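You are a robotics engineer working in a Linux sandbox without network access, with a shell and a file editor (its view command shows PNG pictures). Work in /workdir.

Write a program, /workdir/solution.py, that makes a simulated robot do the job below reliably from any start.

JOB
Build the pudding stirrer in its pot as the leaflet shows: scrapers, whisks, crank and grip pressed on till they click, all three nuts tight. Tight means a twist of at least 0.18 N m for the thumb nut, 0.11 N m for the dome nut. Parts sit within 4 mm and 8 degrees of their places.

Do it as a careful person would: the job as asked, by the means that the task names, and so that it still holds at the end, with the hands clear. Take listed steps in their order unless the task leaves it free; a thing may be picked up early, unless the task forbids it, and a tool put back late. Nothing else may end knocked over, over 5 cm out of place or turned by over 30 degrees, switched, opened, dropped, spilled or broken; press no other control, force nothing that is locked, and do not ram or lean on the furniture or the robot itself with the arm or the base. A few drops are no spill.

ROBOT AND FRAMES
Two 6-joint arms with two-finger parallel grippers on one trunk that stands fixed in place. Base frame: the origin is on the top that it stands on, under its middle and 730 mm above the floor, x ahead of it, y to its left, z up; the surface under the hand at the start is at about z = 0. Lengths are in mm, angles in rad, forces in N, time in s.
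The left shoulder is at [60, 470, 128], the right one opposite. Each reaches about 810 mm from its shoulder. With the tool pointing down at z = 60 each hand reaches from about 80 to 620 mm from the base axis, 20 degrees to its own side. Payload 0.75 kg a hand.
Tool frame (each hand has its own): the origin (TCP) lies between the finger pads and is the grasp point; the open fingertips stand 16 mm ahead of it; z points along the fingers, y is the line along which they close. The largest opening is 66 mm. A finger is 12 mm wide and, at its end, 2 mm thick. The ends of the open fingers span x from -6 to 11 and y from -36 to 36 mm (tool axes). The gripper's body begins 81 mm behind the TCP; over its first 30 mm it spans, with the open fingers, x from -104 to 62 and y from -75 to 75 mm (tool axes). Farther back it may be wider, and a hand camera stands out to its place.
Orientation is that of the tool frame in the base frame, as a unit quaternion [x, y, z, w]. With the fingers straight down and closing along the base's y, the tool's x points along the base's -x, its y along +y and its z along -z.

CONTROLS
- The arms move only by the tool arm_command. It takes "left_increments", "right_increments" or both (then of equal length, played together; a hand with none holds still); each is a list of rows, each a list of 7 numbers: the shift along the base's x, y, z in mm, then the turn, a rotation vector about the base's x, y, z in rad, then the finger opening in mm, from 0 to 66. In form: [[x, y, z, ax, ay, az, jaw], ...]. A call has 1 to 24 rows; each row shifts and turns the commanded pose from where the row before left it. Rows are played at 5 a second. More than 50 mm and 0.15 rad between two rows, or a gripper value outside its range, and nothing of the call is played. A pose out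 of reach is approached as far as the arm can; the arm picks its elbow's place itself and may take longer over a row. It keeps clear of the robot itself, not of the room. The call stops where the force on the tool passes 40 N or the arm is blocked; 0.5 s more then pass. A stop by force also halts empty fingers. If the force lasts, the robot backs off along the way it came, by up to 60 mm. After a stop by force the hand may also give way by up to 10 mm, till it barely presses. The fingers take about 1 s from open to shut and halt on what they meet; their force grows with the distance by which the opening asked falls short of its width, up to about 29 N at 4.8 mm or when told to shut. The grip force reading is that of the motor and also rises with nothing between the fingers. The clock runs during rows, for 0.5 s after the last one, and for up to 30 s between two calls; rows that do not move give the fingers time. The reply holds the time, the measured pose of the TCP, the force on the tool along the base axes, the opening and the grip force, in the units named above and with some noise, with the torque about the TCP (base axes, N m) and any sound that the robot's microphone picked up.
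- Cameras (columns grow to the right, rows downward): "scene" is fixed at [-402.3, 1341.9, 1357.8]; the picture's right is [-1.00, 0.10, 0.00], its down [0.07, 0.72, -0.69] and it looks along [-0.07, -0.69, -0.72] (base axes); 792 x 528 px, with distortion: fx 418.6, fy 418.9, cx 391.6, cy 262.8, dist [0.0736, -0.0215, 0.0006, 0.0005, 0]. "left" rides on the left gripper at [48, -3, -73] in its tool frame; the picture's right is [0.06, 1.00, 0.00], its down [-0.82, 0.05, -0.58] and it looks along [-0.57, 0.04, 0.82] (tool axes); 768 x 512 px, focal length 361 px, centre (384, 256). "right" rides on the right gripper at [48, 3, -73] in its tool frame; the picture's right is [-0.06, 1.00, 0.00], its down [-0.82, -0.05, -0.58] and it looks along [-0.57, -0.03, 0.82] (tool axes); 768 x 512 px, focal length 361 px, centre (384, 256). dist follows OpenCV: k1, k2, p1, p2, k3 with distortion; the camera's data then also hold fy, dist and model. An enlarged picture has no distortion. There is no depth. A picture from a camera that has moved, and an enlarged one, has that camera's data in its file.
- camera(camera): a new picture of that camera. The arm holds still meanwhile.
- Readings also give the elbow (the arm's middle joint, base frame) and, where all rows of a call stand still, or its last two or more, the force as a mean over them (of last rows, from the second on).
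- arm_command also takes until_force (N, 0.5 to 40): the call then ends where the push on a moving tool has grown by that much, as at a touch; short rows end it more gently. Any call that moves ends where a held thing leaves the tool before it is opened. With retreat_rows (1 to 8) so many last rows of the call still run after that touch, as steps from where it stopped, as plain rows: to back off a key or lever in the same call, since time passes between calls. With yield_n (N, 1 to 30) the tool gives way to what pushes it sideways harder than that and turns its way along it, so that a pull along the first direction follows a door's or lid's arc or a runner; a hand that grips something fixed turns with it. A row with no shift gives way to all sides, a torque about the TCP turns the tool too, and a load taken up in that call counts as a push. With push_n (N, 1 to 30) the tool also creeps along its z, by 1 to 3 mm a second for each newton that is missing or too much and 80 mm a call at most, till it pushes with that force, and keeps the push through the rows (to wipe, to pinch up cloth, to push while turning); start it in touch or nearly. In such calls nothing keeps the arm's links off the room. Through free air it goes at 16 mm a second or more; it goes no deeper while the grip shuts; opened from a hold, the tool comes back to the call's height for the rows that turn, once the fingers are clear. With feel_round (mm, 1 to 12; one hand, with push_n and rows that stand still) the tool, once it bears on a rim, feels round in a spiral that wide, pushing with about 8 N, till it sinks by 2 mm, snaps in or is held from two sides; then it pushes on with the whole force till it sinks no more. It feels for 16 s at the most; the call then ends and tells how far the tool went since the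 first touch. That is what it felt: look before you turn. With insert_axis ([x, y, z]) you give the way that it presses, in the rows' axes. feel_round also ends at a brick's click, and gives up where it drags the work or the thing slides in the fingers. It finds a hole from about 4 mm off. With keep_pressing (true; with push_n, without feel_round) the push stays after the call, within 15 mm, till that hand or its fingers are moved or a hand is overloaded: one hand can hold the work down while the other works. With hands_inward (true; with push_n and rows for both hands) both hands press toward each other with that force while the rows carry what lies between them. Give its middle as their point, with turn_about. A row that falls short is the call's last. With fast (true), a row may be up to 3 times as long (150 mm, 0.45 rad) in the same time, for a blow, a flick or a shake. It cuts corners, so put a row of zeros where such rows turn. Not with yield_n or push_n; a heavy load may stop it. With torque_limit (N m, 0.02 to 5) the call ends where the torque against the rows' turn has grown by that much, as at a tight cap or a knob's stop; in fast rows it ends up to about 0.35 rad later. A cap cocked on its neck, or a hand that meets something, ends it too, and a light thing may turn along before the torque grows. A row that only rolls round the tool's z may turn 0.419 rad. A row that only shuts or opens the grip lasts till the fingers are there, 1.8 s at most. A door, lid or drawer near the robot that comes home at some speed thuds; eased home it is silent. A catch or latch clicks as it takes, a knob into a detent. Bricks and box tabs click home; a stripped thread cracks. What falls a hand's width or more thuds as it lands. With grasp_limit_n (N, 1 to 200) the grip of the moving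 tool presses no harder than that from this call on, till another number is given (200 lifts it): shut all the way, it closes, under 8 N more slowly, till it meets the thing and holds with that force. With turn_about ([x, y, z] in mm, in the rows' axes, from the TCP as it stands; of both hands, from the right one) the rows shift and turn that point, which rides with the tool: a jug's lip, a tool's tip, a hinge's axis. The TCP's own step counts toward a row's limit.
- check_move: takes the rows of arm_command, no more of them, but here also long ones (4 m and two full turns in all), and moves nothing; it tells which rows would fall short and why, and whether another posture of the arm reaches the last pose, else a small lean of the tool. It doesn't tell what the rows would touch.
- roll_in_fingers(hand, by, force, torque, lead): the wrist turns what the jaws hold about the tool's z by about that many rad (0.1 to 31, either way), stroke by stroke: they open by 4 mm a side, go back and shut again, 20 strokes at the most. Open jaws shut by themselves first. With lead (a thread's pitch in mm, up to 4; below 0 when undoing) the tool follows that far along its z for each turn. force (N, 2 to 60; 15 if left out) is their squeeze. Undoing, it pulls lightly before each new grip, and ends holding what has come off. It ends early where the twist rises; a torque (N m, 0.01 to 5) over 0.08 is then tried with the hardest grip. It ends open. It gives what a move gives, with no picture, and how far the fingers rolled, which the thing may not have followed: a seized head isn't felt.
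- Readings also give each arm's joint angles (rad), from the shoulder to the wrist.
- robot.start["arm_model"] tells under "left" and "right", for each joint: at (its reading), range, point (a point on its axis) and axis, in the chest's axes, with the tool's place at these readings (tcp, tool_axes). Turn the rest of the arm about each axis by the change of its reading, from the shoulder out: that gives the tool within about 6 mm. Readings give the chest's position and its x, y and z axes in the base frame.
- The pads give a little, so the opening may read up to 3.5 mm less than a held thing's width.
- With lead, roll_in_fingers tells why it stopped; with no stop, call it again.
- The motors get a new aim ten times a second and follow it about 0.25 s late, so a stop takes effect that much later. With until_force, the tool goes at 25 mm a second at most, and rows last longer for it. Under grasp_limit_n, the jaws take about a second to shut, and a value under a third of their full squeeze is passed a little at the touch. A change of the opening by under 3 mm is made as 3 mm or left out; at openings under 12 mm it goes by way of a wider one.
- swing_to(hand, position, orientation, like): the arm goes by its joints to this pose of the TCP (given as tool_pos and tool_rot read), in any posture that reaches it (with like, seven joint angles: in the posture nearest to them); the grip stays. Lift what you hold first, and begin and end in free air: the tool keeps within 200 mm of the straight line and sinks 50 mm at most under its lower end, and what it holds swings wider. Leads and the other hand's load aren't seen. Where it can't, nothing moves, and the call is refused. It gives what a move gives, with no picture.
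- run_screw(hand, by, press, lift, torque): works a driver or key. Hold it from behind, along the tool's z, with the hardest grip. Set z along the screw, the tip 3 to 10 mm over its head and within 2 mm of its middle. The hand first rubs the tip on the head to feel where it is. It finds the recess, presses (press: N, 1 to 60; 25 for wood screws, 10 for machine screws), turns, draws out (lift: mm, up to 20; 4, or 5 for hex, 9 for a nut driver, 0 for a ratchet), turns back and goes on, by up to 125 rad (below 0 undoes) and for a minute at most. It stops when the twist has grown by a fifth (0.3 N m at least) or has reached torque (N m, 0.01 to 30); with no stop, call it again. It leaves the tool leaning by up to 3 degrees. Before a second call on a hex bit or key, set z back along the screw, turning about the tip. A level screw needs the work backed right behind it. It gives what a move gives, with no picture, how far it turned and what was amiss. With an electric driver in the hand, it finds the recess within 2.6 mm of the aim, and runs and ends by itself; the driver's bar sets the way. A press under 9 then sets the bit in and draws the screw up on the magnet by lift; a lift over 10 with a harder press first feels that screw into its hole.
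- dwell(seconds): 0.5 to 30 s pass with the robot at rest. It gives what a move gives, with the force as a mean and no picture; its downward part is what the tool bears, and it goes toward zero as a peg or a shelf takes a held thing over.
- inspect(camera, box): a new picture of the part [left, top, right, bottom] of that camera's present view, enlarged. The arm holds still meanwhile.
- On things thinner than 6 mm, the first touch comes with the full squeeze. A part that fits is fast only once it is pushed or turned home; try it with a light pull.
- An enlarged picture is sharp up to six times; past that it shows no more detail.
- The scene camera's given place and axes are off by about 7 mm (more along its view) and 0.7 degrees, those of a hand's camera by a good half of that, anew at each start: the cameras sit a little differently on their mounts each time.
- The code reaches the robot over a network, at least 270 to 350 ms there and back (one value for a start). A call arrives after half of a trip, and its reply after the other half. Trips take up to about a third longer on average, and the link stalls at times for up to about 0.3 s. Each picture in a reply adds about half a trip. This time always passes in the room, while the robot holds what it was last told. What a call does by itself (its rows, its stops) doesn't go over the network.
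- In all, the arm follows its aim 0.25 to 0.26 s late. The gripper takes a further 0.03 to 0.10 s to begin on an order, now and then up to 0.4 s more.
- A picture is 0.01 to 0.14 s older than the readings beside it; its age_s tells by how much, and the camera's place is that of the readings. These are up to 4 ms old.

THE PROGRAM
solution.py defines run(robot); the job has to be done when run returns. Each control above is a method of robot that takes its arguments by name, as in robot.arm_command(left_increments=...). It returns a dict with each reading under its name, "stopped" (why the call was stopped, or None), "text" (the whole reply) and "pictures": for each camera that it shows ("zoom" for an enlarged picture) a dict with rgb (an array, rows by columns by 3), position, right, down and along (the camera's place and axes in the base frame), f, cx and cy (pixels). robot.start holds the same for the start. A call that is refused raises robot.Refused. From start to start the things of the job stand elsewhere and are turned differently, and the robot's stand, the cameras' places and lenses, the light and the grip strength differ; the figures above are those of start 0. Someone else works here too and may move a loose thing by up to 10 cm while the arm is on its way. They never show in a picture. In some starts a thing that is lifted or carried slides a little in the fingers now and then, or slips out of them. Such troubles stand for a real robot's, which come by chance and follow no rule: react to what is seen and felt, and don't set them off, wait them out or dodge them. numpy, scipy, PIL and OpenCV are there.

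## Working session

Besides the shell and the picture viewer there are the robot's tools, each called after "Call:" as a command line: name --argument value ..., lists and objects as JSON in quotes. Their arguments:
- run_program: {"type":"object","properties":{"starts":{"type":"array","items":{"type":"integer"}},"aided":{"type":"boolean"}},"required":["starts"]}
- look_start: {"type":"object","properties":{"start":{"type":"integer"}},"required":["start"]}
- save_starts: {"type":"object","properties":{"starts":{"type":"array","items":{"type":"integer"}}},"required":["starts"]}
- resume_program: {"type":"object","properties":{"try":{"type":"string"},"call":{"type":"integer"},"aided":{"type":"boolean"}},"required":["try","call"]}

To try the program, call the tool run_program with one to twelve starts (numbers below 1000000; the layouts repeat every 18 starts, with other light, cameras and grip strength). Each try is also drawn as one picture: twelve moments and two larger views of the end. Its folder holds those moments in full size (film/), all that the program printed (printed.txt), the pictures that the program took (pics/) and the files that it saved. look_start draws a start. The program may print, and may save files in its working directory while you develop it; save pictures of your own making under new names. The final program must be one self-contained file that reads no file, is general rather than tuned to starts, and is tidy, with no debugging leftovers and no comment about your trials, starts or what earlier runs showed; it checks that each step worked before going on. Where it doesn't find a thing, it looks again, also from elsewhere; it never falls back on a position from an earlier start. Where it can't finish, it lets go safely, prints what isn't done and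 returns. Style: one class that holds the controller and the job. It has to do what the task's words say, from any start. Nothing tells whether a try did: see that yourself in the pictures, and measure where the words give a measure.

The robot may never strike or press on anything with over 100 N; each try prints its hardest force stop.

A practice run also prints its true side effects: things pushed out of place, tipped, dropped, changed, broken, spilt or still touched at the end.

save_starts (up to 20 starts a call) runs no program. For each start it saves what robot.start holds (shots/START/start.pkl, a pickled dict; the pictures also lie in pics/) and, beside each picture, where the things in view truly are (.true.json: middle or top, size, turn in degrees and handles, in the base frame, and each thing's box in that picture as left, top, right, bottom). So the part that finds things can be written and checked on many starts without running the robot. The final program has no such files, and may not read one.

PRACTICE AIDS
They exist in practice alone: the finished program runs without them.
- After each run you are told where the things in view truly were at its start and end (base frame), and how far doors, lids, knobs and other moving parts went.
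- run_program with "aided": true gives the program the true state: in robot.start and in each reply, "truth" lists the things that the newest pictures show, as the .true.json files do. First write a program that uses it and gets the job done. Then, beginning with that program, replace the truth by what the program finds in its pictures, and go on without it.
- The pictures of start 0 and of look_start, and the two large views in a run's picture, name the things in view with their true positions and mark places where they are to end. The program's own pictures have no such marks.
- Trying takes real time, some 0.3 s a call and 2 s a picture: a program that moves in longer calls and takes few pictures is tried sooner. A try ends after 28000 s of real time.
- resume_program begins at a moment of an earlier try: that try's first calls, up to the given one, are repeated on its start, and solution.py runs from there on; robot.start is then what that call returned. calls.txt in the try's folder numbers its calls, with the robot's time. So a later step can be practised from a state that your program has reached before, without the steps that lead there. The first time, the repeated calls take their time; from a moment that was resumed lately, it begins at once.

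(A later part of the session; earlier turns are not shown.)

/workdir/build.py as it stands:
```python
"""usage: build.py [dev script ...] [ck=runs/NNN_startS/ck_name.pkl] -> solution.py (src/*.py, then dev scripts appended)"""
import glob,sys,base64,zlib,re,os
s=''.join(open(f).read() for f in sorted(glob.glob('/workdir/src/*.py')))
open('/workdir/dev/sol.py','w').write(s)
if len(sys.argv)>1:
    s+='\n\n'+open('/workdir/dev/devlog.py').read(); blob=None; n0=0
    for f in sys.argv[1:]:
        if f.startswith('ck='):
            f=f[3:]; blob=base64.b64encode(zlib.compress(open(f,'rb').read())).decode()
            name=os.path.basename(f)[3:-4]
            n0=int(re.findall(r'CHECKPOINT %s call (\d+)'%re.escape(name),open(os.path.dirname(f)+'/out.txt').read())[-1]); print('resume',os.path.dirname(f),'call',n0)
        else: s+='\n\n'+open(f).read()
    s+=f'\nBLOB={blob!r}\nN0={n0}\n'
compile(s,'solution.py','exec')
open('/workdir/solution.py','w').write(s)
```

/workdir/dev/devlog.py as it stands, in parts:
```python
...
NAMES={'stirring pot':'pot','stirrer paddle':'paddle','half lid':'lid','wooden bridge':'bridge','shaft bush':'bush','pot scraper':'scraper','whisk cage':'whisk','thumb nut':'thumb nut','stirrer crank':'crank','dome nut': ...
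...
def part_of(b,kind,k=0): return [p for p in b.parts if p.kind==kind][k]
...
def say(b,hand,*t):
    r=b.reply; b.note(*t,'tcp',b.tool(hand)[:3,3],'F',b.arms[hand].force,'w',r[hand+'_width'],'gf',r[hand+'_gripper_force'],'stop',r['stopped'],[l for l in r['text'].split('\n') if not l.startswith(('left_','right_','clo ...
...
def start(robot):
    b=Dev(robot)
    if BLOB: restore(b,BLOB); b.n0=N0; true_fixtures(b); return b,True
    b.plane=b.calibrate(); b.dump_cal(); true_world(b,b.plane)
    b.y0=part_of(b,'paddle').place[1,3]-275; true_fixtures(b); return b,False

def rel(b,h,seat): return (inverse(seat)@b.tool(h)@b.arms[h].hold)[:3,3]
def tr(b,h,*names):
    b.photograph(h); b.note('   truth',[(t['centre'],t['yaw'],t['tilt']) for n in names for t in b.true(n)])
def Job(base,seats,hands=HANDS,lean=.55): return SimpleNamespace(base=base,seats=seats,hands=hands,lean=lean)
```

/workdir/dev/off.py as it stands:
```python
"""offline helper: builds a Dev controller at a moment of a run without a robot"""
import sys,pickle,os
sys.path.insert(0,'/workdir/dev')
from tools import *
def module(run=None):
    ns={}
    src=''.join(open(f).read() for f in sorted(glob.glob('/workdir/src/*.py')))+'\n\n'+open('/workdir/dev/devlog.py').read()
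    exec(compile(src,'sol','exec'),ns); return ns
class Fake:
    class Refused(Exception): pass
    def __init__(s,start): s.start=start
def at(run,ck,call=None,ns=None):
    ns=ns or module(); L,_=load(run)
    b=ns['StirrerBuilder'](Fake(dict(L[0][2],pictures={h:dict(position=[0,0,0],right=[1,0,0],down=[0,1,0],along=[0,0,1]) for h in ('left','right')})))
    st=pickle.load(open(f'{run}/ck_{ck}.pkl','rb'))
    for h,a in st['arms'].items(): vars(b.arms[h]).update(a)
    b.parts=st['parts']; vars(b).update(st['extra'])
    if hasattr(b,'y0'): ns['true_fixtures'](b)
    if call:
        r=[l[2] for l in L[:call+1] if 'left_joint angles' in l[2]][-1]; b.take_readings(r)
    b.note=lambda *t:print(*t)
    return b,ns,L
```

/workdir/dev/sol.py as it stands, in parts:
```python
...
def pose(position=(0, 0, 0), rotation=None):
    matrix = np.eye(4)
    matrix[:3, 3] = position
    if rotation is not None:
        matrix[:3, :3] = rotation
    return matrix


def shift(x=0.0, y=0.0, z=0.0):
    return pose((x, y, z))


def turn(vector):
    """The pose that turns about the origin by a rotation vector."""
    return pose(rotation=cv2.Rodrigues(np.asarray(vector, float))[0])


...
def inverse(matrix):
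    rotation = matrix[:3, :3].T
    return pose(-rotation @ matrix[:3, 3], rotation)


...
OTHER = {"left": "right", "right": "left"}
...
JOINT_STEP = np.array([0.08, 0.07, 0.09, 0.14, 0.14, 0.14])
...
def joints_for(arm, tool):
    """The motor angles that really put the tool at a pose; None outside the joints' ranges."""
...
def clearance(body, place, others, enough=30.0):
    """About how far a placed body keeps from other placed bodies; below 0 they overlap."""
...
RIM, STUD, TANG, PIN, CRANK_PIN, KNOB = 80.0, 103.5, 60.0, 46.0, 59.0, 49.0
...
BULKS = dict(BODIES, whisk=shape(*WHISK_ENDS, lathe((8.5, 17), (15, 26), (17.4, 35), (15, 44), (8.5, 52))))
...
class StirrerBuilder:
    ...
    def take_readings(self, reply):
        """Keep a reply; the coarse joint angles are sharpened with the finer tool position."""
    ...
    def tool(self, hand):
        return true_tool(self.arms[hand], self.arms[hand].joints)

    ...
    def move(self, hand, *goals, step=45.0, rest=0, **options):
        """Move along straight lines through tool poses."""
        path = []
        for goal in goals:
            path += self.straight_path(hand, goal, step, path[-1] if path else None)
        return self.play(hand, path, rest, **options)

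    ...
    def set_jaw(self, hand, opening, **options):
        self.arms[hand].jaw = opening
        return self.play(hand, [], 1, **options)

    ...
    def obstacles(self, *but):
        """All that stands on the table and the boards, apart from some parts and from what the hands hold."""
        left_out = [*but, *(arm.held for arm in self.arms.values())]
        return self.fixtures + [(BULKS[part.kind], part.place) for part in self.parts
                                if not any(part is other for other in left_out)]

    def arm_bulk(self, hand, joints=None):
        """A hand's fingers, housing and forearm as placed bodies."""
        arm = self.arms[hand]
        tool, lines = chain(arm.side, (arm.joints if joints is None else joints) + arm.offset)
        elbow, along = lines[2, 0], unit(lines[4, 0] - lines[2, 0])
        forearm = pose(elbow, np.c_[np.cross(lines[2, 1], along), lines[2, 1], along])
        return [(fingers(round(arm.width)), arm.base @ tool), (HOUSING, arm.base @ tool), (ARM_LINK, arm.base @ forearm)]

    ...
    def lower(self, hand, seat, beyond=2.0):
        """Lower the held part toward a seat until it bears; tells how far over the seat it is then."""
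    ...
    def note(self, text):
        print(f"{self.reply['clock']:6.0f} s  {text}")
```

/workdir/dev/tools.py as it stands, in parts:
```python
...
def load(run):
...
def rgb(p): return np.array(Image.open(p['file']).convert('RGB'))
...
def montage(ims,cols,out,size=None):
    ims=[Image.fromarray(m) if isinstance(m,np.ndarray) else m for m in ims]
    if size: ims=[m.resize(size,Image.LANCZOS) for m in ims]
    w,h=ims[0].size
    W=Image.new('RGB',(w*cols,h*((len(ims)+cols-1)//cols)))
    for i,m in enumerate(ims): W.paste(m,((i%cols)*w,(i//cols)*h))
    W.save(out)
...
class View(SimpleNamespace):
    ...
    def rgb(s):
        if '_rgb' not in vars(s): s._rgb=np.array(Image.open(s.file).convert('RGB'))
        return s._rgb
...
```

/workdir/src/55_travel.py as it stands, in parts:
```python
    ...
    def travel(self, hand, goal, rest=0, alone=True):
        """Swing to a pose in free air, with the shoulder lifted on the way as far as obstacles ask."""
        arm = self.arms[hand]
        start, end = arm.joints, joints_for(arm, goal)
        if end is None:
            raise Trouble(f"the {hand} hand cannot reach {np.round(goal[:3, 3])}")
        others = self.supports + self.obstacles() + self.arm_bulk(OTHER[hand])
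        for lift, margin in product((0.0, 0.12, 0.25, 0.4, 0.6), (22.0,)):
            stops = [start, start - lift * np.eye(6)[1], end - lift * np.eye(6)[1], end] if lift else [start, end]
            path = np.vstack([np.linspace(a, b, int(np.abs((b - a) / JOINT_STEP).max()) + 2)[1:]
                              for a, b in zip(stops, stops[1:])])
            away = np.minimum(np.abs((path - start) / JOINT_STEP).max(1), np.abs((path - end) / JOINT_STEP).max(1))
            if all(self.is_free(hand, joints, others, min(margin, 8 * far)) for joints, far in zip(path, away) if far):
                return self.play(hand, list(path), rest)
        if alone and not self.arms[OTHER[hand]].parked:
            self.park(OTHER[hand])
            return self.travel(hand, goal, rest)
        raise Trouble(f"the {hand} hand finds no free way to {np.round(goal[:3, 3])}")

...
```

Call:
resume_program --try "024_start4" --call 472 --aided true

```text
start 4: the program ran to its end; ended at 1191 s after 48 calls; force stops 0; side effects: st lid0 is still touched; picture: runs/026_start4/film.png
truly, at the start (base frame, mm): stirring pot middle [365.0, 15.0, 52.0], turned -90.0 degrees; stirrer paddle middle [435.0, 290.0, 71.0], turned -45.0 degrees; half lid middle [418.0, -277.0, 22.0], turned 1.0 degrees; half lid middle [409.0, -420.0, 22.0], turned -36.0 degrees; wooden bridge middle [363.0, -194.0, 24.0], turned 1.0 degrees; shaft bush middle [283.0, -473.0, 11.0], turned 106.0 degrees; pot scraper middle [257.0, 437.0, 17.0], turned -4.0 degrees; whisk cage middle [290.0, 349.0, 27.0], turned 33.0 degrees; thumb nut middle [330.0, 230.0, 17.0], turned -90.0 degrees; pot scraper middle [210.0, 171.0, 14.0], turned 178.0 degrees; whisk cage middle [314.0,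 475.0, 17.0], turned 62.0 degrees; thumb nut middle [151.0, 200.0, 7.0], turned -124.0 degrees; stirrer crank middle [294.0, -292.0, 27.0], turned -89.0 degrees; dome nut middle [173.0, -413.0, 10.0], turned -164.0 degrees; wooden grip middle [115.0, -254.0, 12.0], turned -160.0 degrees; bridge board middle [364.0, -294.0, 9.0], turned -89.0 degrees
truly, at the end (base frame, mm): stirring pot middle [205.0, 1.0, 52.0], turned -89.0 degrees; stirrer paddle middle [205.0, 1.0, 66.0], turned -91.0 degrees; half lid middle [418.0, -275.0, 66.0], turned 1.0 degrees; half lid middle [409.0, -420.0, 22.0], turned -36.0 degrees; wooden bridge middle [205.0, 0.0, 86.0], turned 91.0 degrees; whisk cage middle [251.0, 1.0, 41.0], turned 1.0 degrees; thumb nut middle [204.0, 105.0, 99.0], turned 81.0 degrees; whisk cage middle [309.0, 484.0, 17.0], turned 125.0 degrees; thumb nut middle [151.0, 200.0, 7.0], turned -124.0 degrees; stirrer crank middle [294.0, -292.0, 27.0], turned -89.0 degrees; dome nut middle [173.0, -413.0, 10.0], turned -164.0 degrees; wooden grip middle [115.0, -254.0, 12.0], turned -160.0 degrees; bridge board middle [364.0, -294.0, 9.0], turned -89.0 degrees; paddle board middle [365.0, 311.0, 5.0], turned -90.0 degrees; stirrer leaflet middle [637.0, 15.0, 133.0], turned -90.0 degrees
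```

```bash
cd /workdir && cat runs/026_start4/out.txt
```

```text
[3 p1 1103s] regrip 0 0.71 [200.28 106.62  92.19] [ 0.77  2.08 -0.3 ]
[6 p1 1108s]    off [ 0.48 -1.22 -1.19]
[8 p1 1111s] tw 1.9744207429663732 0.057400099785940926 None 0
[9 p1 1112s] tw 1.9463149059201923 0.1478706041469127 None 0
[10 p1 1114s] tw 1.9197185162543398 0.15653900924848033 None 0
[11 p1 1115s] tw 1.888305241385118 0.24838908087359693 None 0
[12 p1 1116s] tw 1.8665244881960663 0.22589696678562646 None 0
[13 p1 1118s] tw 1.8384195498283307 0.2726930936911556 None 0
[14 p1 1119s] tw 1.8115452428114487 0.2825375580887631 None 0
[15 p1 1121s] tw 1.7799760892162486 0.27615813675098155 None 0
[16 p1 1122s] tw 1.7513259320448766 0.3335536998501536 None 0
[17 p1 1123s] tw 1.7261062609799156 0.40508366483675956 None 0
[21 p2 1127s]    truth [([204.0, 105.0, 99.0], 81.0, 0), ([151.0, 200.0, 7.0], -124.0, 0), ([205.0, 1.0, 52.0], -89.0, 0)]
[28 p5 1144s] locate pot [2, 3, 4] [201.94   4.32  52.58] [-0. -0.  1.] yaw -89.2 score [0.78]
[35 p8 1164s] locate paddle [5, 6, 7] [202.31   4.71  64.01] [-0. -0.  1.] yaw -90.5 score [0.48]
[42 p11 1180s] locate lid [8, 9, 10] [ 415.95 -275.63   23.8 ] [-0.   -0.01  1.  ] yaw 0.6 score [0.56]
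[42 p11 1180s] grasp cost 0.1
[48 p12 1190s] held lid [11] score 0.60 moved [0.32 1.53 0.73] turned [-2.5  -2.89 -0.05] w 20.7
[48 p12 1190s] Traceback (most recent call last):
  File "solution.py", line 1308, in run
    part=part_of(b,'lid',k); h,seat,goal=prep(b,part,job); b.hover(h,goal); b.lower(h,goal); done(b,h,part,job,seat)
                                                           ~~~~~~~^^^^^^^^
  File "solution.py", line 1136, in hover
    self.travel(hand, shift(z=sizes.clear) @ seat @ inverse(arm.hold), rest=1)
    ~~~~~~~~~~~^^^^^^^^^^^^^^^^^^^^^^^^^^^^^^^^^^^^^^^^^^^^^^^^^^^^^^^^^^^^^^^
  File "solution.py", line 859, in travel
    raise Trouble(f"the {hand} hand finds no free way to {np.round(goal[:3, 3])}")
<run_path>.Trouble: the right hand finds no free way to [148.   7. 166.]
```

```bash
cd /workdir && cat > dev/t21.py <<'E'
from off import *
b,ns,L=at('/workdir/runs/024_start4','snug')
globals().update({k:v for k,v in ns.items() if not k.startswith('__')})
L2,_=load('/workdir/runs/026_start4'); r=[l[2] for l in L2 if 'left_joint angles' in l[2]][-1]; b.take_readings(r)
b.arms['left'].held=None
pot=part_of(b,'pot'); lid=part_of(b,'lid'); a=b.arms['right']; a.held=lid
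a.hold=inverse(b.tool('right'))@pose((416,-275,55))
print(a.hold)
job=Job(pot,[shift(z=74.5),shift(z=74.5)@turn(np.pi*Z)])
for seat in job.seats:
    goal=shift(z=62)@pot.place@seat@inverse(a.hold); j=joints_for(a,goal); print(goal[:3,3],j)
    if j is None: continue
    bulk=b.arm_bulk('right',j)+[(BULKS['lid'],goal@a.hold)]
    O=b.supports+b.obstacles()+b.arm_bulk('left')
    for body,place in bulk: print([round(clearance(body,place,[o],40)) for o in O])
E
cd dev && python3 t21.py
```

```text
[[-0.48 -0.88 -0.01  2.43]
 [-0.88  0.48  0.    0.95]
 [ 0.    0.01 -1.   27.22]
 [ 0.    0.    0.    1.  ]]
[202.87  -1.86 164.39] [ 1.31  0.49  1.08 -0.11  1.56  1.84]
[40, 40, 40, 40, 40, 40, 40, 40, 21, 40, 40, 40, 40, 40, 40, 40, 40, 40, 40, 40, 40, 40, 40, 40]
[40, 40, 40, 40, 40, 40, 40, 40, 40, 40, 40, 40, 40, 40, 40, 40, 40, 40, 40, 40, 40, 40, 40, 40]
[40, 40, 40, 40, 40, 40, 40, 40, 40, 40, 40, 40, 40, 40, 40, 40, 40, 40, 40, 40, 40, 40, 40, 40]
[40, 40, 40, 40, 40, 40, 40, 33, 16, 40, 40, 35, 40, 40, 7, 40, 40, 40, 40, 40, 40, 40, 40, 40]
[199.97   2.03 164.38] [ 1.31  0.5   1.05 -0.09  1.57 -1.3 ]
[40, 40, 40, 40, 40, 40, 40, 40, 21, 40, 40, 40, 40, 40, 40, 40, 40, 40, 40, 40, 40, 40, 40, 40]
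[40, 40, 40, 40, 40, 40, 40, 40, 40, 40, 40, 40, 40, 40, 40, 40, 40, 40, 40, 40, 40, 40, 40, 40]
[40, 40, 40, 40, 40, 40, 40, 40, 40, 40, 40, 40, 40, 40, 40, 40, 40, 40, 40, 40, 40, 40, 40, 40]
[40, 40, 40, 40, 40, 40, 40, 33, 16, 40, 40, 36, 40, 40, 8, 40, 40, 40, 40, 40, 40, 40, 40, 40]
```

```bash
cd /workdir && sed -i 's/pose((416,-275,55))/pose((416,-327,55))/' dev/t21.py && cat >> dev/t21.py <<'E'
print([p.kind for p in b.parts])
E
cd dev && python3 t21.py
```

```text
[[ -0.48  -0.88  -0.01  48.01]
 [ -0.88   0.48   0.   -24.08]
 [  0.     0.01  -1.    26.74]
 [  0.     0.     0.     1.  ]]
[254.87  -1.28 164.44] [ 1.21  0.57  0.94 -0.11  1.61  1.74]
[40, 40, 40, 40, 40, 40, 40, 40, 39, 40, 40, 40, 40, 40, 40, 40, 40, 40, 40, 40, 40, 40, 40, 40]
[40, 40, 40, 40, 40, 40, 40, 40, 40, 40, 40, 40, 40, 40, 40, 40, 40, 40, 40, 40, 40, 40, 40, 40]
[40, 40, 40, 40, 40, 40, 40, 40, 40, 40, 40, 40, 40, 40, 40, 40, 40, 40, 40, 40, 40, 40, 40, 40]
[40, 40, 40, 40, 40, 40, 40, 33, 16, 40, 40, 35, 40, 40, 7, 40, 40, 40, 40, 40, 40, 40, 40, 40]
[147.97   1.45 164.33] [ 1.41  0.45  1.14 -0.09  1.54 -1.2 ]
[40, 40, 40, 40, 40, 40, 40, 40, 40, 40, 40, 40, 40, 40, 40, 40, 40, 40, 40, 40, 40, 40, 40, 40]
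[40, 40, 40, 40, 40, 40, 23, 40, 40, 40, 40, 40, 40, 40, 40, 40, 40, 40, 40, 40, 40, 40, 40, 40]
[40, 40, 40, 40, 40, 40, 40, 40, 40, 40, 40, 40, 40, 40, 40, 40, 40, 40, 40, 40, 40, 40, 40, 40]
[40, 40, 40, 40, 40, 40, 40, 33, 16, 40, 40, 36, 40, 40, 8, 40, 40, 40, 40, 40, 40, 40, 40, 40]
['pot', 'paddle', 'lid', 'lid', 'bridge', 'bush', 'scraper', 'whisk', 'thumb nut', 'scraper', 'whisk', 'thumb nut', 'crank', 'dome nut', 'grip']
```

```bash
cd /workdir && cat > dev/t21.py <<'E'
from off import *
b,ns,L=at('/workdir/runs/024_start4','snug')
globals().update({k:v for k,v in ns.items() if not k.startswith('__')})
L2,_=load('/workdir/runs/026_start4'); r=[l[2] for l in L2 if 'left_joint angles' in l[2]][-1]; b.take_readings(r)
n=b.arms['left'].held; b.arms['left'].held=None
pot=part_of(b,'pot'); n.place=pot.place@shift(-STUD,0,92); lid=part_of(b,'lid'); a=b.arms['right']; a.held=lid
a.hold=inverse(b.tool('right'))@pose((416,-327,55))
seat=shift(z=74.5)@turn(np.pi*Z)
goal=shift(z=62)@pot.place@seat@inverse(a.hold); end=joints_for(a,goal); start=a.joints
O=b.supports+b.obstacles()+b.arm_bulk('left')
for lift in (0,.25,.6):
    stops = [start, start - lift * np.eye(6)[1], end - lift * np.eye(6)[1], end] if lift else [start, end]
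    path = np.vstack([np.linspace(p, q, int(np.abs((q - p) / JOINT_STEP).max()) + 2)[1:] for p, q in zip(stops, stops[1:])])
    print('lift',lift)
    for j in path:
        bulk=b.arm_bulk('right',j); bulk+=[(BULKS['lid'],bulk[0][1]@a.hold)]
        C=np.array([[clearance(body,place,[o],40) for o in O] for body,place in bulk])
        print(bulk[0][1][:3,3],C.min().round(),np.unravel_index(C.argmin(),C.shape))
E
cd dev && python3 t21.py
```

```text
lift 0
[ 408.06 -240.92   89.83] 26.0 (np.int64(3), np.int64(18))
[ 394.87 -208.83   97.43] 40 (np.int64(0), np.int64(0))
[ 378.45 -177.65  105.04] 40 (np.int64(0), np.int64(0))
[ 358.87 -147.72  112.63] 40 (np.int64(0), np.int64(0))
[ 336.27 -119.36  120.19] 40 (np.int64(0), np.int64(0))
[310.79 -92.9  127.71] 26.0 (np.int64(3), np.int64(7))
[282.63 -68.62 135.18] 22.0 (np.int64(3), np.int64(10))
[252.   -46.81 142.58] 17.0 (np.int64(3), np.int64(7))
[219.16 -27.72 149.92] -2.0 (np.int64(3), np.int64(8))
[184.39 -11.57 157.17] 3.0 (np.int64(3), np.int64(8))
[147.97   1.45 164.33] 16.0 (np.int64(3), np.int64(8))
lift 0.25
[ 419.66 -272.55  108.04] 35.0 (np.int64(3), np.int64(18))
[ 419.94 -272.32  133.92] 40 (np.int64(0), np.int64(0))
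[ 418.81 -272.87  159.77] 40 (np.int64(0), np.int64(0))
[ 416.27 -274.2   185.5 ] 40 (np.int64(0), np.int64(0))
[ 404.54 -242.73  194.99] 40 (np.int64(0), np.int64(0))
[ 389.72 -212.1   204.4 ] 40 (np.int64(0), np.int64(0))
[ 371.89 -182.63  213.71] 40 (np.int64(0), np.int64(0))
[ 351.17 -154.63  222.9 ] 40 (np.int64(0), np.int64(0))
[ 327.7  -128.39  231.96] 40 (np.int64(0), np.int64(0))
[ 301.67 -104.2   240.88] 40 (np.int64(0), np.int64(0))
[273.29 -82.31 249.65] 40 (np.int64(0), np.int64(0))
[242.8  -62.96 258.26] 40 (np.int64(0), np.int64(0))
[210.44 -46.36 266.7 ] 40 (np.int64(0), np.int64(0))
[176.51 -32.68 274.95] 40 (np.int64(0), np.int64(0))
[141.29 -22.07 283.01] 40 (np.int64(0), np.int64(0))
[143.5  -13.47 253.97] 24.0 (np.int64(1), np.int64(6))
[145.35  -6.67 224.43] 18.0 (np.int64(1), np.int64(6))
[146.84  -1.69 194.51] 18.0 (np.int64(1), np.int64(6))
[147.97   1.45 164.33] 16.0 (np.int64(3), np.int64(8))
lift 0.6
[ 419.72 -272.51  109.77] 36.0 (np.int64(3), np.int64(18))
[ 419.88 -272.35  137.37] 40 (np.int64(0), np.int64(0))
[ 418.42 -273.07  164.93] 40 (np.int64(0), np.int64(0))
[ 415.36 -274.68  192.32] 40 (np.int64(0), np.int64(0))
[ 410.71 -277.18  219.42] 40 (np.int64(0), np.int64(0))
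[ 404.49 -280.54  246.11] 40 (np.int64(0), np.int64(0))
[ 396.73 -284.76  272.27] 40 (np.int64(0), np.int64(0))
[ 387.47 -289.82  297.78] 40 (np.int64(0), np.int64(0))
[ 376.74 -295.69  322.53] 40 (np.int64(0), np.int64(0))
[ 363.66 -269.1   333.68] 40 (np.int64(0), np.int64(0))
[ 348.08 -243.66  344.6 ] 40 (np.int64(0), np.int64(0))
[ 330.12 -219.61  355.3 ] 40 (np.int64(0), np.int64(0))
[ 309.92 -197.19  365.76] 40 (np.int64(0), np.int64(0))
[ 287.66 -176.62  375.96] 40 (np.int64(0), np.int64(0))
[ 263.53 -158.1   385.9 ] 40 (np.int64(0), np.int64(0))
[ 237.75 -141.8   395.57] 40 (np.int64(0), np.int64(0))
[ 210.56 -127.88  404.95] 40 (np.int64(0), np.int64(0))
[ 182.19 -116.47  414.03] 40 (np.int64(0), np.int64(0))
[ 152.9  -107.66  422.82] 40 (np.int64(0), np.int64(0))
[ 122.96 -101.53  431.29] 40 (np.int64(0), np.int64(0))
[127.19 -82.53 405.39] 40 (np.int64(0), np.int64(0))
[131.08 -65.28 378.26] 40 (np.int64(0), np.int64(0))
[134.63 -49.84 350.01] 40 (np.int64(0), np.int64(0))
[137.83 -36.28 320.76] 40 (np.int64(0), np.int64(0))
[140.65 -24.67 290.66] 40 (np.int64(0), np.int64(0))
[143.08 -15.05 259.82] 26.0 (np.int64(1), np.int64(6))
[145.12  -7.47 228.39] 20.0 (np.int64(1), np.int64(6))
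[146.75  -1.96 196.52] 18.0 (np.int64(1), np.int64(6))
[147.97   1.45 164.33] 16.0 (np.int64(3), np.int64(8))
```

```bash
cd /workdir && python3 - <<'E'
s=open('src/55_travel.py').read()
s=s.replace("for lift, margin in product((0.0, 0.12, 0.25, 0.4, 0.6), (22.0,)):","for margin, lift in product((22.0,) if alone and not self.arms[OTHER[hand]].parked else (22.0, 12.0, 5.0),\n                                    (0.0, 0.12, 0.25, 0.4, 0.6)):")
open('src/55_travel.py','w').write(s)
E
python3 build.py dev/r5.py ck=runs/024_start4/ck_snug.pkl
```

```text
resume runs/024_start4 call 472
```

Call:
resume_program --try "024_start4" --call 472 --aided true

```text
start 4: the program ran to its end; ended at 1450 s after 169 calls; force stops 0; side effects: st top is still touched; picture: runs/027_start4/film.png
truly, at the start (base frame, mm): stirring pot middle [365.0, 15.0, 52.0], turned -90.0 degrees; stirrer paddle middle [435.0, 290.0, 71.0], turned -45.0 degrees; half lid middle [418.0, -277.0, 22.0], turned 1.0 degrees; half lid middle [409.0, -420.0, 22.0], turned -36.0 degrees; wooden bridge middle [363.0, -194.0, 24.0], turned 1.0 degrees; shaft bush middle [283.0, -473.0, 11.0], turned 106.0 degrees; pot scraper middle [257.0, 437.0, 17.0], turned -4.0 degrees; whisk cage middle [290.0, 349.0, 27.0], turned 33.0 degrees; thumb nut middle [330.0, 230.0, 17.0], turned -90.0 degrees; pot scraper middle [210.0, 171.0, 14.0], turned 178.0 degrees; whisk cage middle [314.0, 475.0, 17.0], turned 62.0 degrees; thumb nut middle [151.0, 200.0, 7.0], turned -124.0 degrees; stirrer crank middle [294.0, -292.0, 27.0], turned -89.0 degrees; dome nut middle [173.0, -413.0, 10.0], turned -164.0 degrees; wooden grip middle [115.0, -254.0, 12.0], turned -160.0 degrees;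 bridge board middle [364.0, -294.0, 9.0], turned -89.0 degrees
truly, at the end (base frame, mm): stirring pot middle [206.0, 0.0, 52.0], turned -90.0 degrees; stirrer paddle middle [205.0, 1.0, 66.0], turned -91.0 degrees; half lid middle [155.0, 0.0, 86.0], turned 90.0 degrees; half lid middle [258.0, 3.0, 86.0], turned -89.0 degrees; wooden bridge middle [206.0, -1.0, 86.0], turned 90.0 degrees; shaft bush middle [205.0, 0.0, 92.0], turned 158.0 degrees; whisk cage middle [309.0, 484.0, 17.0], turned 125.0 degrees; thumb nut middle [151.0, 200.0, 7.0], turned -124.0 degrees; stirrer crank middle [205.0, -28.0, 121.0], turned -90.0 degrees; dome nut middle [205.0, 1.0, 134.0], turned 23.0 degrees; wooden grip middle [115.0, -254.0, 12.0], turned -160.0 degrees; bridge board middle [364.0, -294.0, 9.0], turned -89.0 degrees; paddle board middle [365.0, 311.0, 5.0], turned -90.0 degrees; stirrer leaflet middle [637.0, 15.0, 133.0], turned -90.0 degrees
```

```bash
cd /workdir && cat runs/027_start4/out.txt | tail -n +14
```

```text
[19 p1 1126s] tw 1.6842214216658744 0.39635306048717195 None 0
[20 p1 1128s] tw 1.6550860282632274 0.4028341092610701 None 0
[24 p2 1132s]    truth [([206.0, 104.0, 99.0], 78.0, 0), ([151.0, 200.0, 7.0], -124.0, 0), ([206.0, 0.0, 52.0], -90.0, 0)]
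[31 p5 1149s] locate pot [2, 3, 4] [202.79   3.73  52.54] [-0. -0.  1.] yaw -89.9 score [0.77]
[38 p8 1168s] locate paddle [5, 6, 7] [203.46   4.25  63.23] [-0.  0.  1.] yaw -91.2 score [0.49]
[45 p11 1184s] locate lid [8, 9, 10] [ 415.9  -275.72   23.79] [-0.   -0.01  1.  ] yaw 0.6 score [0.57]
[45 p11 1184s] grasp cost 0.1
[51 p12 1195s] held lid [11] score 0.57 moved [0.36 1.39 0.78] turned [-2.68 -2.99 -0.34] w 20.7
[53 p13 1200s] held lid [12] score 0.61 moved [-0.08  0.06  0.29] turned [0.63 0.09 0.32] w 20.7
[62 p13 1218s] hover gap 0.5350144345633285
[63 p13 1220s] lower gap 4.9 stopped in row 4 (right hand): the force on the tool changed by as much as was asked; the commanded pose now lies on the row's line, as far along as the tool got
[64 p13 1221s] lower gap 2.9 stopped in row 2 (right hand): the force on the tool changed by as much as was asked; the commanded pose now lies on the row's line, as far along as the tool got
[65 p13 1223s] lower gap 2.4 stopped in row 2 (right hand): the force on the tool changed by as much as was asked; the commanded pose now lies on the row's line, as far along as the tool got
[68 p14 1226s]    truth [([155.0, 0.0, 92.0], 90.0, 8), ([409.0, -420.0, 22.0], -36.0, 0), ([206.0, 0.0, 52.0], -90.0, 0)]
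[76 p17 1245s] locate lid [14, 15, 16] [ 405.66 -417.71   21.88] [-0.05 -0.07  1.  ] yaw -35.9 score [0.47]
[76 p17 1245s] grasp cost 0.3
[82 p18 1256s] held lid [17] score 0.54 moved [-0.21  1.61 -0.3 ] turned [-3.   -1.02  0.7 ] w 20.7
[84 p19 1261s] held lid [18] score 0.58 moved [ 0.2  -0.62 -0.49] turned [-0.33  0.15  0.21] w 20.7
[91 p19 1275s] hover gap 0.5118760384421248
[92 p19 1277s] lower gap -0.7 stopped in row 3 (right hand): the force on the tool changed by as much as was asked; the commanded pose now lies on the row's line, as far along as the tool got
[93 p19 1278s] lower gap -0.6 stopped in row 1 (right hand): the force on the tool changed by as much as was asked; the commanded pose now lies on the row's line, as far along as the tool got
[96 p20 1282s]    truth [([155.0, 0.0, 92.0], 90.0, 8), ([258.0, 3.0, 86.0], -89.0, 0), ([206.0, 0.0, 52.0], -90.0, 0)]
[97 p20 1286s] CHECKPOINT lids call 569
[103 p23 1300s] locate paddle [20, 21, 22] [205.2    3.26  66.31] [-0.05  0.01  1.  ] yaw -90.0 score [0.53]
[110 p26 1316s] locate crank [23, 24, 25] [ 290.73 -290.45   26.55] [ 0.   -0.01  1.  ] yaw -89.4 score [0.78]
[110 p26 1316s] grasp cost 1.4
[116 p27 1326s] held crank [26] score 0.78 moved [-0.23  0.25  0.72] turned [-0.42 -2.46 -1.01] w 22.1
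[118 p28 1330s] held crank [27] score 0.76 moved [ 0.13 -0.12 -0.25] turned [-0.9   0.32 -0.16] w 22.1
[121 p28 1336s] hover gap 0.42363988680722225
[121 p28 1336s] CHECKPOINT crankhover call 593
[122 p28 1356s] feel [ 2.39 -4.54 -2.69] ['the right tool went since the first touch: [-2.1, -3.1, -3.8]']
[125 p29 1359s]    truth [([203.0, -29.0, 121.0], -92.0, 0), ([205.0, -1.0, 66.0], -92.0, 0)]
[132 p32 1377s] locate crank [29, 30, 31] [200.22 -26.33 120.09] [-0.   -0.01  1.  ] yaw -92.0 score [0.8]
[132 p32 1377s] [ 1.    0.04  0.01  1.74 -0.04  1.    0.05 -2.08 -0.01 -0.05  1.   98.29]
[132 p32 1377s] CHECKPOINT crank call 604
[138 p35 1388s] locate dome nut [32, 33, 34] [ 169.76 -411.9    10.1 ] [-0.04  0.01 -1.  ] yaw -142.1 score [0.65]
[138 p35 1388s] grasp cost 8.1
[144 p36 1400s] held dome nut [35] score 0.65 moved [-0.48  0.74 -0.08] turned [ 0.61 -0.92  0.21] w 24.5
[144 p36 1400s] handover cost 0.0446017956660678 0.0
[148 p38 1410s] held dome nut [37, 36] score 0.68 moved [-0.48  0.59 -0.12] turned [-1.6  -2.65 -0.57] w 24.5
[158 p40 1425s] held dome nut [39, 38] score 0.67 moved [-0.1   0.9   0.48] turned [0.46 1.   0.22] w 24.7
[162 p41 1438s] held dome nut [40] score 0.69 moved [ 0.41 -0.31 -0.15] turned [ 0.69  0.39 -0.04] w 24.7
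[166 p41 1446s] hover gap 0.5438667898023328
[166 p41 1446s] CHECKPOINT domehover call 638
[167 p41 1448s] lower gap 7.0 stopped in row 5 (left hand): the force on the tool changed by as much as was asked; the commanded pose now lies on the row's line, as far along as the tool got
[168 p41 1450s] lower gap 6.8 stopped in row 3 (left hand): the force on the tool changed by as much as was asked; the commanded pose now lies on the row's line, as far along as the tool got
[169 p42 1450s]    truth [([205.0, 1.0, 134.0], 23.0, 0)]
```

```bash
cd /workdir/dev && cat > t22.py <<'E'
from tools import *
L,P=load('/workdir/runs/027_start4')
for i in (121,122,123):
    print(i,L[i][0],{k:v for k,v in L[i][1].items() if 'incre' not in k}); print('\n'.join(l for l in L[i][2]['text'].splitlines() if not l.startswith(('left_','truth'))))
montage([rgb(P[i]) for i in (8,11,12,13,14,17,26,27,28)],3,'/workdir/pics/m.png',(640,427))
E
python3 t22.py
```

```text
121 arm_command {}
clock: 1336.5
right_tool_pos: [208.9, 13.4, 153.0]
right_tool_rot: [-0.681, 0.727, -0.077, 0.048]
right_wrist_force: [0.3, 0.7, 2.9]
right_ft_torque: [-0.16, 0.11, -0.04]
right_width: 22.1
right_gripper_force: 32.8
right_joint angles: [1.344, 0.541, 0.0, 1.045, -0.182, 1.56, -0.161]
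right_elbow: [106.1, -270.0, 354.1]
right joints allow a turn about the tool's z of: [3.142, -2.793]
chest position: [-0.0, -0.1, 127.8]
chest axes: [[1.0, 0.0, 0.0], [0.0, 1.0, 0.0], [0.0, 0.0, 1.0]]
122 arm_command {'push_n': 25, 'feel_round': 3.0, 'insert_axis': [-0.014092873495908263, 0.014750408017976035, -0.9997918865343585]}
clock: 1355.6
right_tool_pos: [206.3, 9.7, 120.5]
right_tool_rot: [-0.684, 0.727, -0.051, 0.039]
right_wrist_force: [6.7, 16.4, 11.0]
right_mean force: [0.9, -1.82, 11.27]
right_ft_torque: [-0.23, 0.22, -0.03]
right_width: 22.1
right_gripper_force: 33.1
right_joint angles: [1.325, 0.524, 0.0, 1.178, -0.129, 1.431, -0.168]
right_elbow: [109.1, -273.8, 357.9]
right joints allow a turn about the tool's z of: [3.142, -2.793]
the right tool went since the first touch: [-2.1, -3.1, -3.8]
chest position: [-0.0, -0.1, 127.8]
chest axes: [[1.0, 0.0, 0.0001], [0.0, 1.0, 0.0], [-0.0001, 0.0, 1.0]]
123 arm_command {}
clock: 1356.8
right_tool_pos: [207.6, 6.4, 120.2]
right_tool_rot: [-0.68, 0.731, -0.053, 0.033]
right_wrist_force: [1.2, 3.3, 4.5]
right_mean force: [3.42, 8.76, 7.22]
right_ft_torque: [0.25, -0.02, 0.04]
right_width: 31.9
right_gripper_force: 0.0
right_joint angles: [1.321, 0.524, 0.0, 1.18, -0.127, 1.443, -0.162]
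right_elbow: [109.9, -275.0, 358.0]
right joints allow a turn about the tool's z of: [3.142, -2.793]
chest position: [-0.0, -0.1, 127.8]
chest axes: [[1.0, 0.0, 0.0], [0.0, 1.0, 0.0], [0.0, 0.0, 1.0]]
```

View /workdir/pics/m.png

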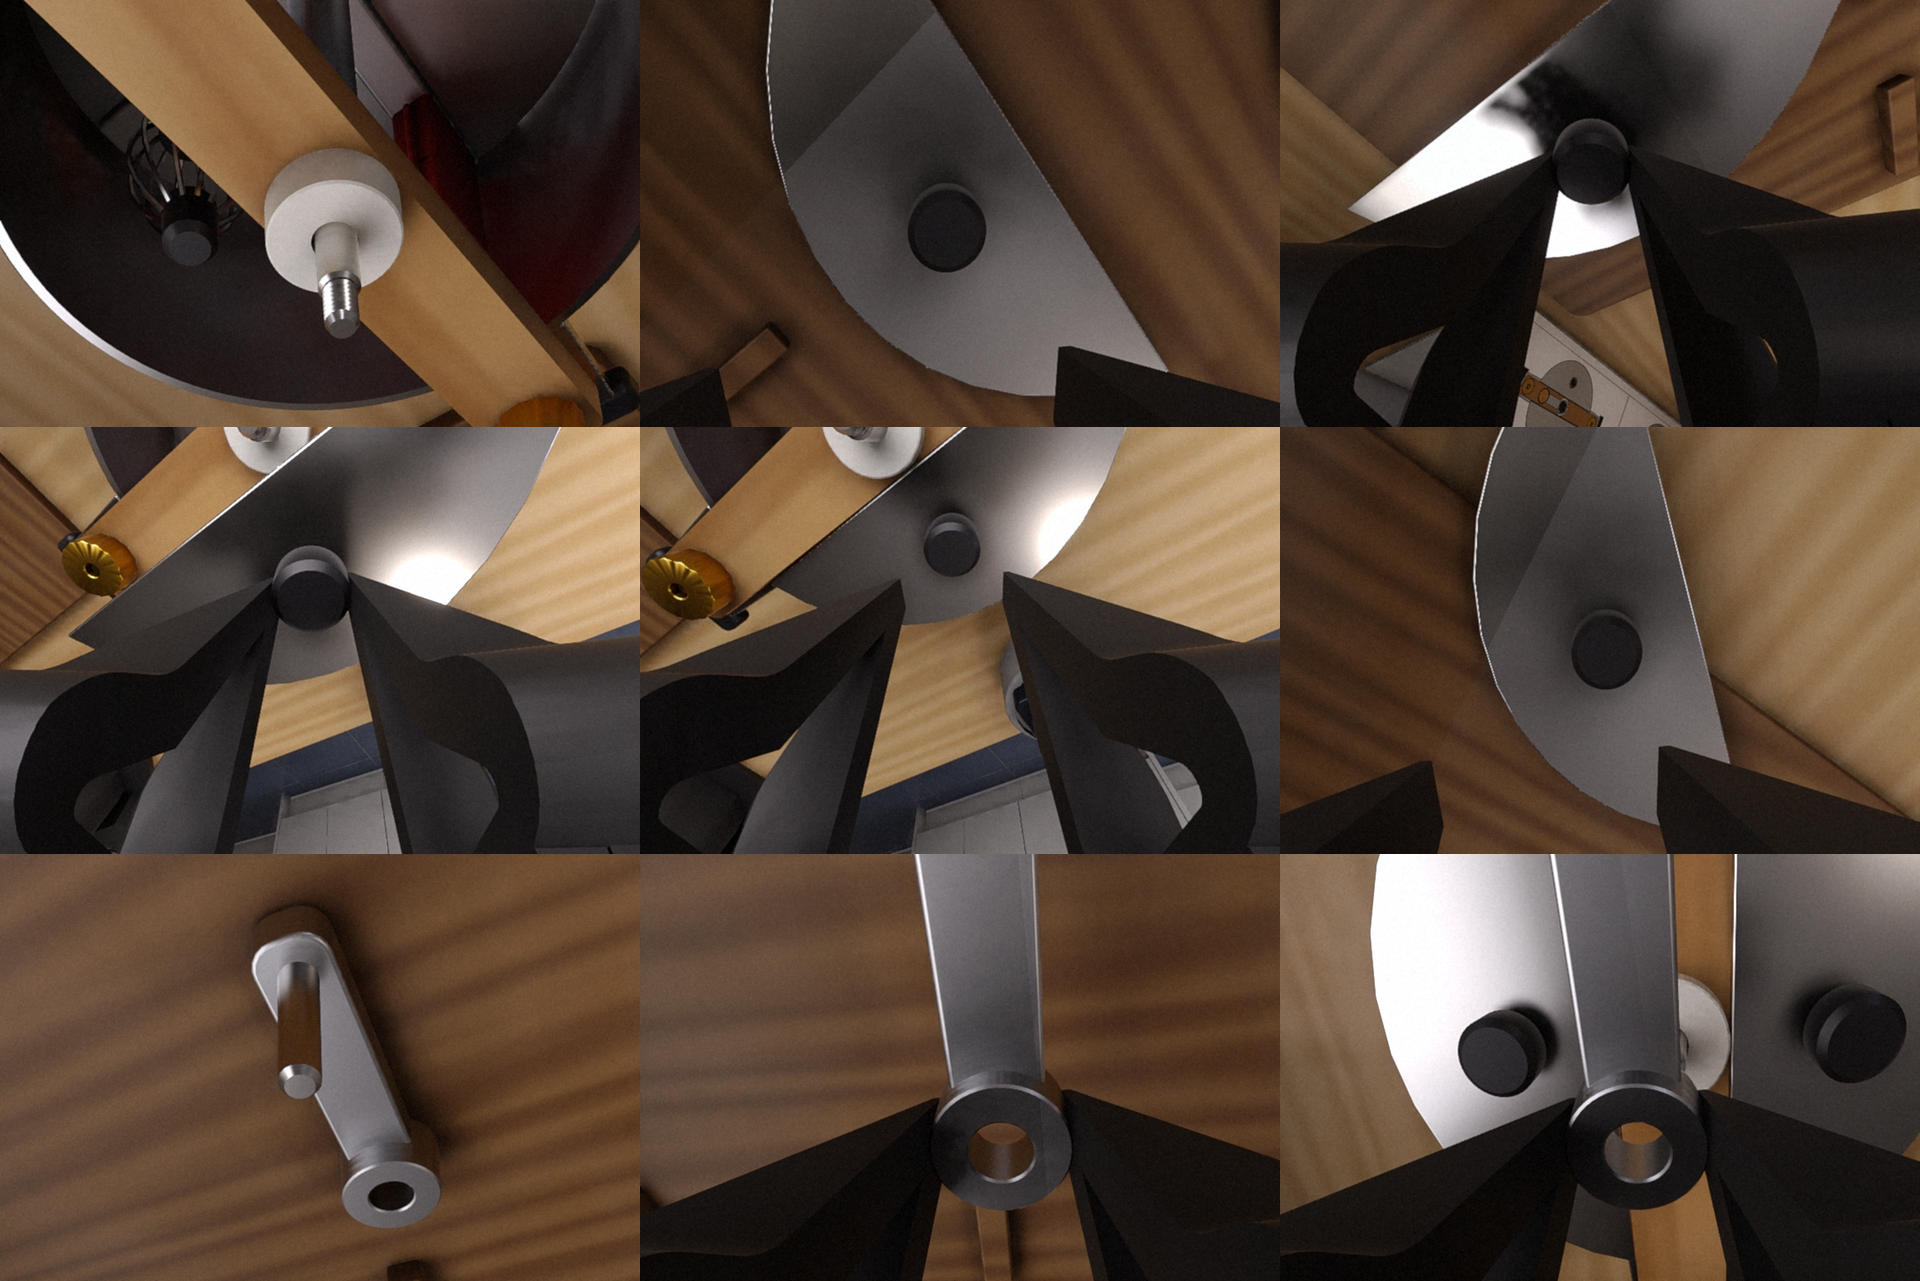

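```bash
cd /workdir && grep -h "feel" runs/01[7-9]*/out.txt runs/02[0-2]*/out.txt; cat > dev/r6.py <<'E'
TN={v:k for k,v in NAMES.items()}
def run(robot):
    b,resumed=start(robot)
    try:
        pot=part_of(b,'pot'); pad=part_of(b,'paddle'); h='right'; a=b.arms[h]; part=a.held
        goal=pad.place@shift(z=97.5)
        g=b.lower(h,goal); say(b,h,'low',rel(b,h,goal))
        for f in (8,12,16,20,24,28):
            b.move(h,shift(z=-25)@b.tool(h),step=3,until_force=f); say(b,h,f,rel(b,h,goal))
            if b.clicked and 'heard' in b.reply['text']: break
        b.set_jaw(h,34); say(b,h,'open',rel(b,h,goal)); tr(b,h,'stirrer crank','stirrer paddle')
    except Exception: b.note(traceback.format_exc())
E
python3 build.py dev/r6.py ck=runs/027_start4/ck_crankhover.pkl
```

```text
[1 p0 365s] feel [ 0.95 -1.05  0.45] tcp [201.86 -59.25  57.75] F [ 0.  -0.6 -0.2] w 12.2 gf 32.6 stop stopped in row 6 (right hand): it sank and bears again, or is held from two sides; the commanded pose is now the measured one ['the right tool went since the first touch: [-1.2, -1.8, -20.3]', 'heard: snap', 'stopped in row 6 (right hand): it sank and bears again, or is held from two sides; the commanded pose is now the measured one']
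[38 p11 366s] feel [-0.27  0.85 -0.06] ['the right tool went since the first touch: [-1.2, -1.6, -20.7]', 'heard: snap', 'stopped in row 6 (right hand): it sank and bears again, or is held from two sides; the commanded pose is now the measured one']
[113 p27 534s] feel [ 1.87 -1.99 -0.48] ['the right tool went since the first touch: [0.9, 1.3, -19.8]', 'heard: snap', 'stopped in row 6 (right hand): it sank and bears again, or is held from two sides; the commanded pose is now the measured one']
[162 p39 640s] feel [ 0.36 -0.3  -2.41] ['the right tool went since the first touch: [-0.1, -2.6, -18.0]', 'heard: snap', 'stopped in row 6 (right hand): it sank and bears again, or is held from two sides; the commanded pose is now the measured one']
[219 p51 764s] feel [ -7.53  -1.09 -38.8 ] ['the right tool went since the first touch: [5.6, 0.7, -9.3]', 'stopped in row 6 (right hand): it sank and bears again, or is held from two sides; the commanded pose is now the measured one']
[220 p51 769s] feel [-16.39  -7.02 -56.65] ['the right tool went since the first touch: [2.3, 3.3, -11.9]', 'stopped in row 6 (right hand): it sank and bears again, or is held from two sides; the commanded pose is now the measured one']
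[221 p51 786s] feel [-16.67  -8.93 -56.16] ['the right tool went since the first touch: [-0.8, -3.1, 0.0]']
[1 p0 639s] feel [ 0.14  0.75 -2.08] ['the right tool went since the first touch: [-0.2, -2.2, -17.8]', 'heard: snap', 'stopped in row 6 (right hand): it sank and bears again, or is held from two sides; the commanded pose is now the measured one']
[39 p8 728s] feel [-2.43  0.59 -1.73] ['the right tool went since the first touch: [-1.8, -5.2, -22.9]', 'stopped in row 6 (right hand): it sank and bears again, or is held from two sides; the commanded pose is now the measured one']
resume runs/027_start4 call 593
```

Call:
resume_program --try "027_start4" --call 593 --aided true

```text
start 4: the program ran to its end; ended at 1354 s after 9 calls; force stops 0; side effects: none; picture: runs/028_start4/film.png
truly, at the start (base frame, mm): stirring pot middle [365.0, 15.0, 52.0], turned -90.0 degrees; stirrer paddle middle [435.0, 290.0, 71.0], turned -45.0 degrees; half lid middle [418.0, -277.0, 22.0], turned 1.0 degrees; half lid middle [409.0, -420.0, 22.0], turned -36.0 degrees; wooden bridge middle [363.0, -194.0, 24.0], turned 1.0 degrees; shaft bush middle [283.0, -473.0, 11.0], turned 106.0 degrees; pot scraper middle [257.0, 437.0, 17.0], turned -4.0 degrees; whisk cage middle [290.0, 349.0, 27.0], turned 33.0 degrees; thumb nut middle [330.0, 230.0, 17.0], turned -90.0 degrees; pot scraper middle [210.0, 171.0, 14.0], turned 178.0 degrees; whisk cage middle [314.0, 475.0, 17.0], turned 62.0 degrees; thumb nut middle [151.0, 200.0, 7.0], turned -124.0 degrees; stirrer crank middle [294.0, -292.0, 27.0], turned -89.0 degrees; dome nut middle [173.0, -413.0, 10.0], turned -164.0 degrees; wooden grip middle [115.0, -254.0, 12.0], turned -160.0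 degrees; bridge board middle [364.0, -294.0, 9.0], turned -89.0 degrees
truly, at the end (base frame, mm): stirring pot middle [206.0, 0.0, 52.0], turned -90.0 degrees; stirrer paddle middle [206.0, -2.0, 66.0], turned -92.0 degrees; half lid middle [155.0, 1.0, 92.0], turned 90.0 degrees; half lid middle [258.0, 3.0, 86.0], turned -89.0 degrees; wooden bridge middle [206.0, -1.0, 86.0], turned 90.0 degrees; shaft bush middle [206.0, -1.0, 92.0], turned 156.0 degrees; thumb nut middle [206.0, 104.0, 99.0], turned 78.0 degrees; whisk cage middle [309.0, 484.0, 17.0], turned 125.0 degrees; thumb nut middle [151.0, 200.0, 7.0], turned -124.0 degrees; stirrer crank middle [206.0, -29.0, 121.0], turned -89.0 degrees; dome nut middle [173.0, -413.0, 10.0], turned -164.0 degrees; wooden grip middle [115.0, -254.0, 12.0], turned -160.0 degrees; paddle board middle [365.0, 311.0, 5.0], turned -90.0 degrees; bridge board middle [364.0, -294.0, 9.0], turned -89.0 degrees; stirrer leaflet middle [637.0, 15.0, 133.0], turned -90.0 degrees
```

```bash
cd /workdir && cat runs/028_start4/out.txt
```

```text
[1 p0 1339s] lower gap 0.2 None
[1 p0 1339s] low [ 0.62 -1.68  0.23] tcp [201.45   6.16 119.95] F [1.4 6.1 9.1] w 22.1 gf 33.2 stop None []
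[2 p0 1341s] 8 [ 1.25 -1.65  0.62] tcp [201.44   5.45 120.36] F [-2.4 -9.7 -2.1] w 22.3 gf 33.4 stop stopped in row 5 (right hand): the force on the tool changed by as much as was asked; the commanded pose now lies on the row's line, as far along as the tool got ["stopped in row 5 (right hand): the force on the tool changed by as much as was asked; the commanded pose now lies on the row's line, as far along as the tool got"]
[3 p0 1343s] 12 [ 2.18 -1.52  0.73] tcp [201.56   4.75 120.44] F [-2.8 -9.  -2.2] w 22.3 gf 32.7 stop stopped in row 4 (right hand): the force on the tool changed by as much as was asked; the commanded pose now lies on the row's line, as far along as the tool got ["stopped in row 4 (right hand): the force on the tool changed by as much as was asked; the commanded pose now lies on the row's line, as far along as the tool got"]
[4 p0 1345s] 16 [ 3.55 -1.88  0.74] tcp [201.29   3.56 120.41] F [-2.2 -9.8 -3.2] w 22.1 gf 33.3 stop stopped in row 4 (right hand): the force on the tool changed by as much as was asked; the commanded pose now lies on the row's line, as far along as the tool got ["stopped in row 4 (right hand): the force on the tool changed by as much as was asked; the commanded pose now lies on the row's line, as far along as the tool got"]
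[5 p0 1347s] 20 [ 3.37 -1.74 -0.27] tcp [201.49   3.78 119.4 ] F [-1.5 -6.8 -1.1] w 22.3 gf 33.6 stop stopped in row 6 (right hand): the force on the tool changed by as much as was asked; the commanded pose now lies on the row's line, as far along as the tool got ["stopped in row 6 (right hand): the force on the tool changed by as much as was asked; the commanded pose now lies on the row's line, as far along as the tool got"]
[6 p0 1349s] 24 [ 2.49 -1.56 -2.14] tcp [201.71   4.16 117.62] F [0.2 0.7 3.8] w 22.3 gf 32.8 stop stopped in row 8 (right hand): the force on the tool changed by as much as was asked; the commanded pose now lies on the row's line, as far along as the tool got ["stopped in row 8 (right hand): the force on the tool changed by as much as was asked; the commanded pose now lies on the row's line, as far along as the tool got"]
[7 p0 1352s] 28 [ 2.2  -1.69 -0.51] tcp [201.4   4.1 119.3] F [-0.3 -6.3  0.5] w 22.3 gf 33.1 stop stopped in row 9 (right hand): the force on the tool changed by as much as was asked; the commanded pose now lies on the row's line, as far along as the tool got ["stopped in row 9 (right hand): the force on the tool changed by as much as was asked; the commanded pose now lies on the row's line, as far along as the tool got"]
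[8 p0 1353s] open [ 2.34 -1.18 -0.49] tcp [201.88   3.96 119.35] F [-0.5 -0.8  0.6] w 34.4 gf 0.1 stop None []
[9 p1 1353s]    truth [([206.0, -29.0, 121.0], -89.0, 0), ([206.0, -2.0, 66.0], -92.0, 0)]
```

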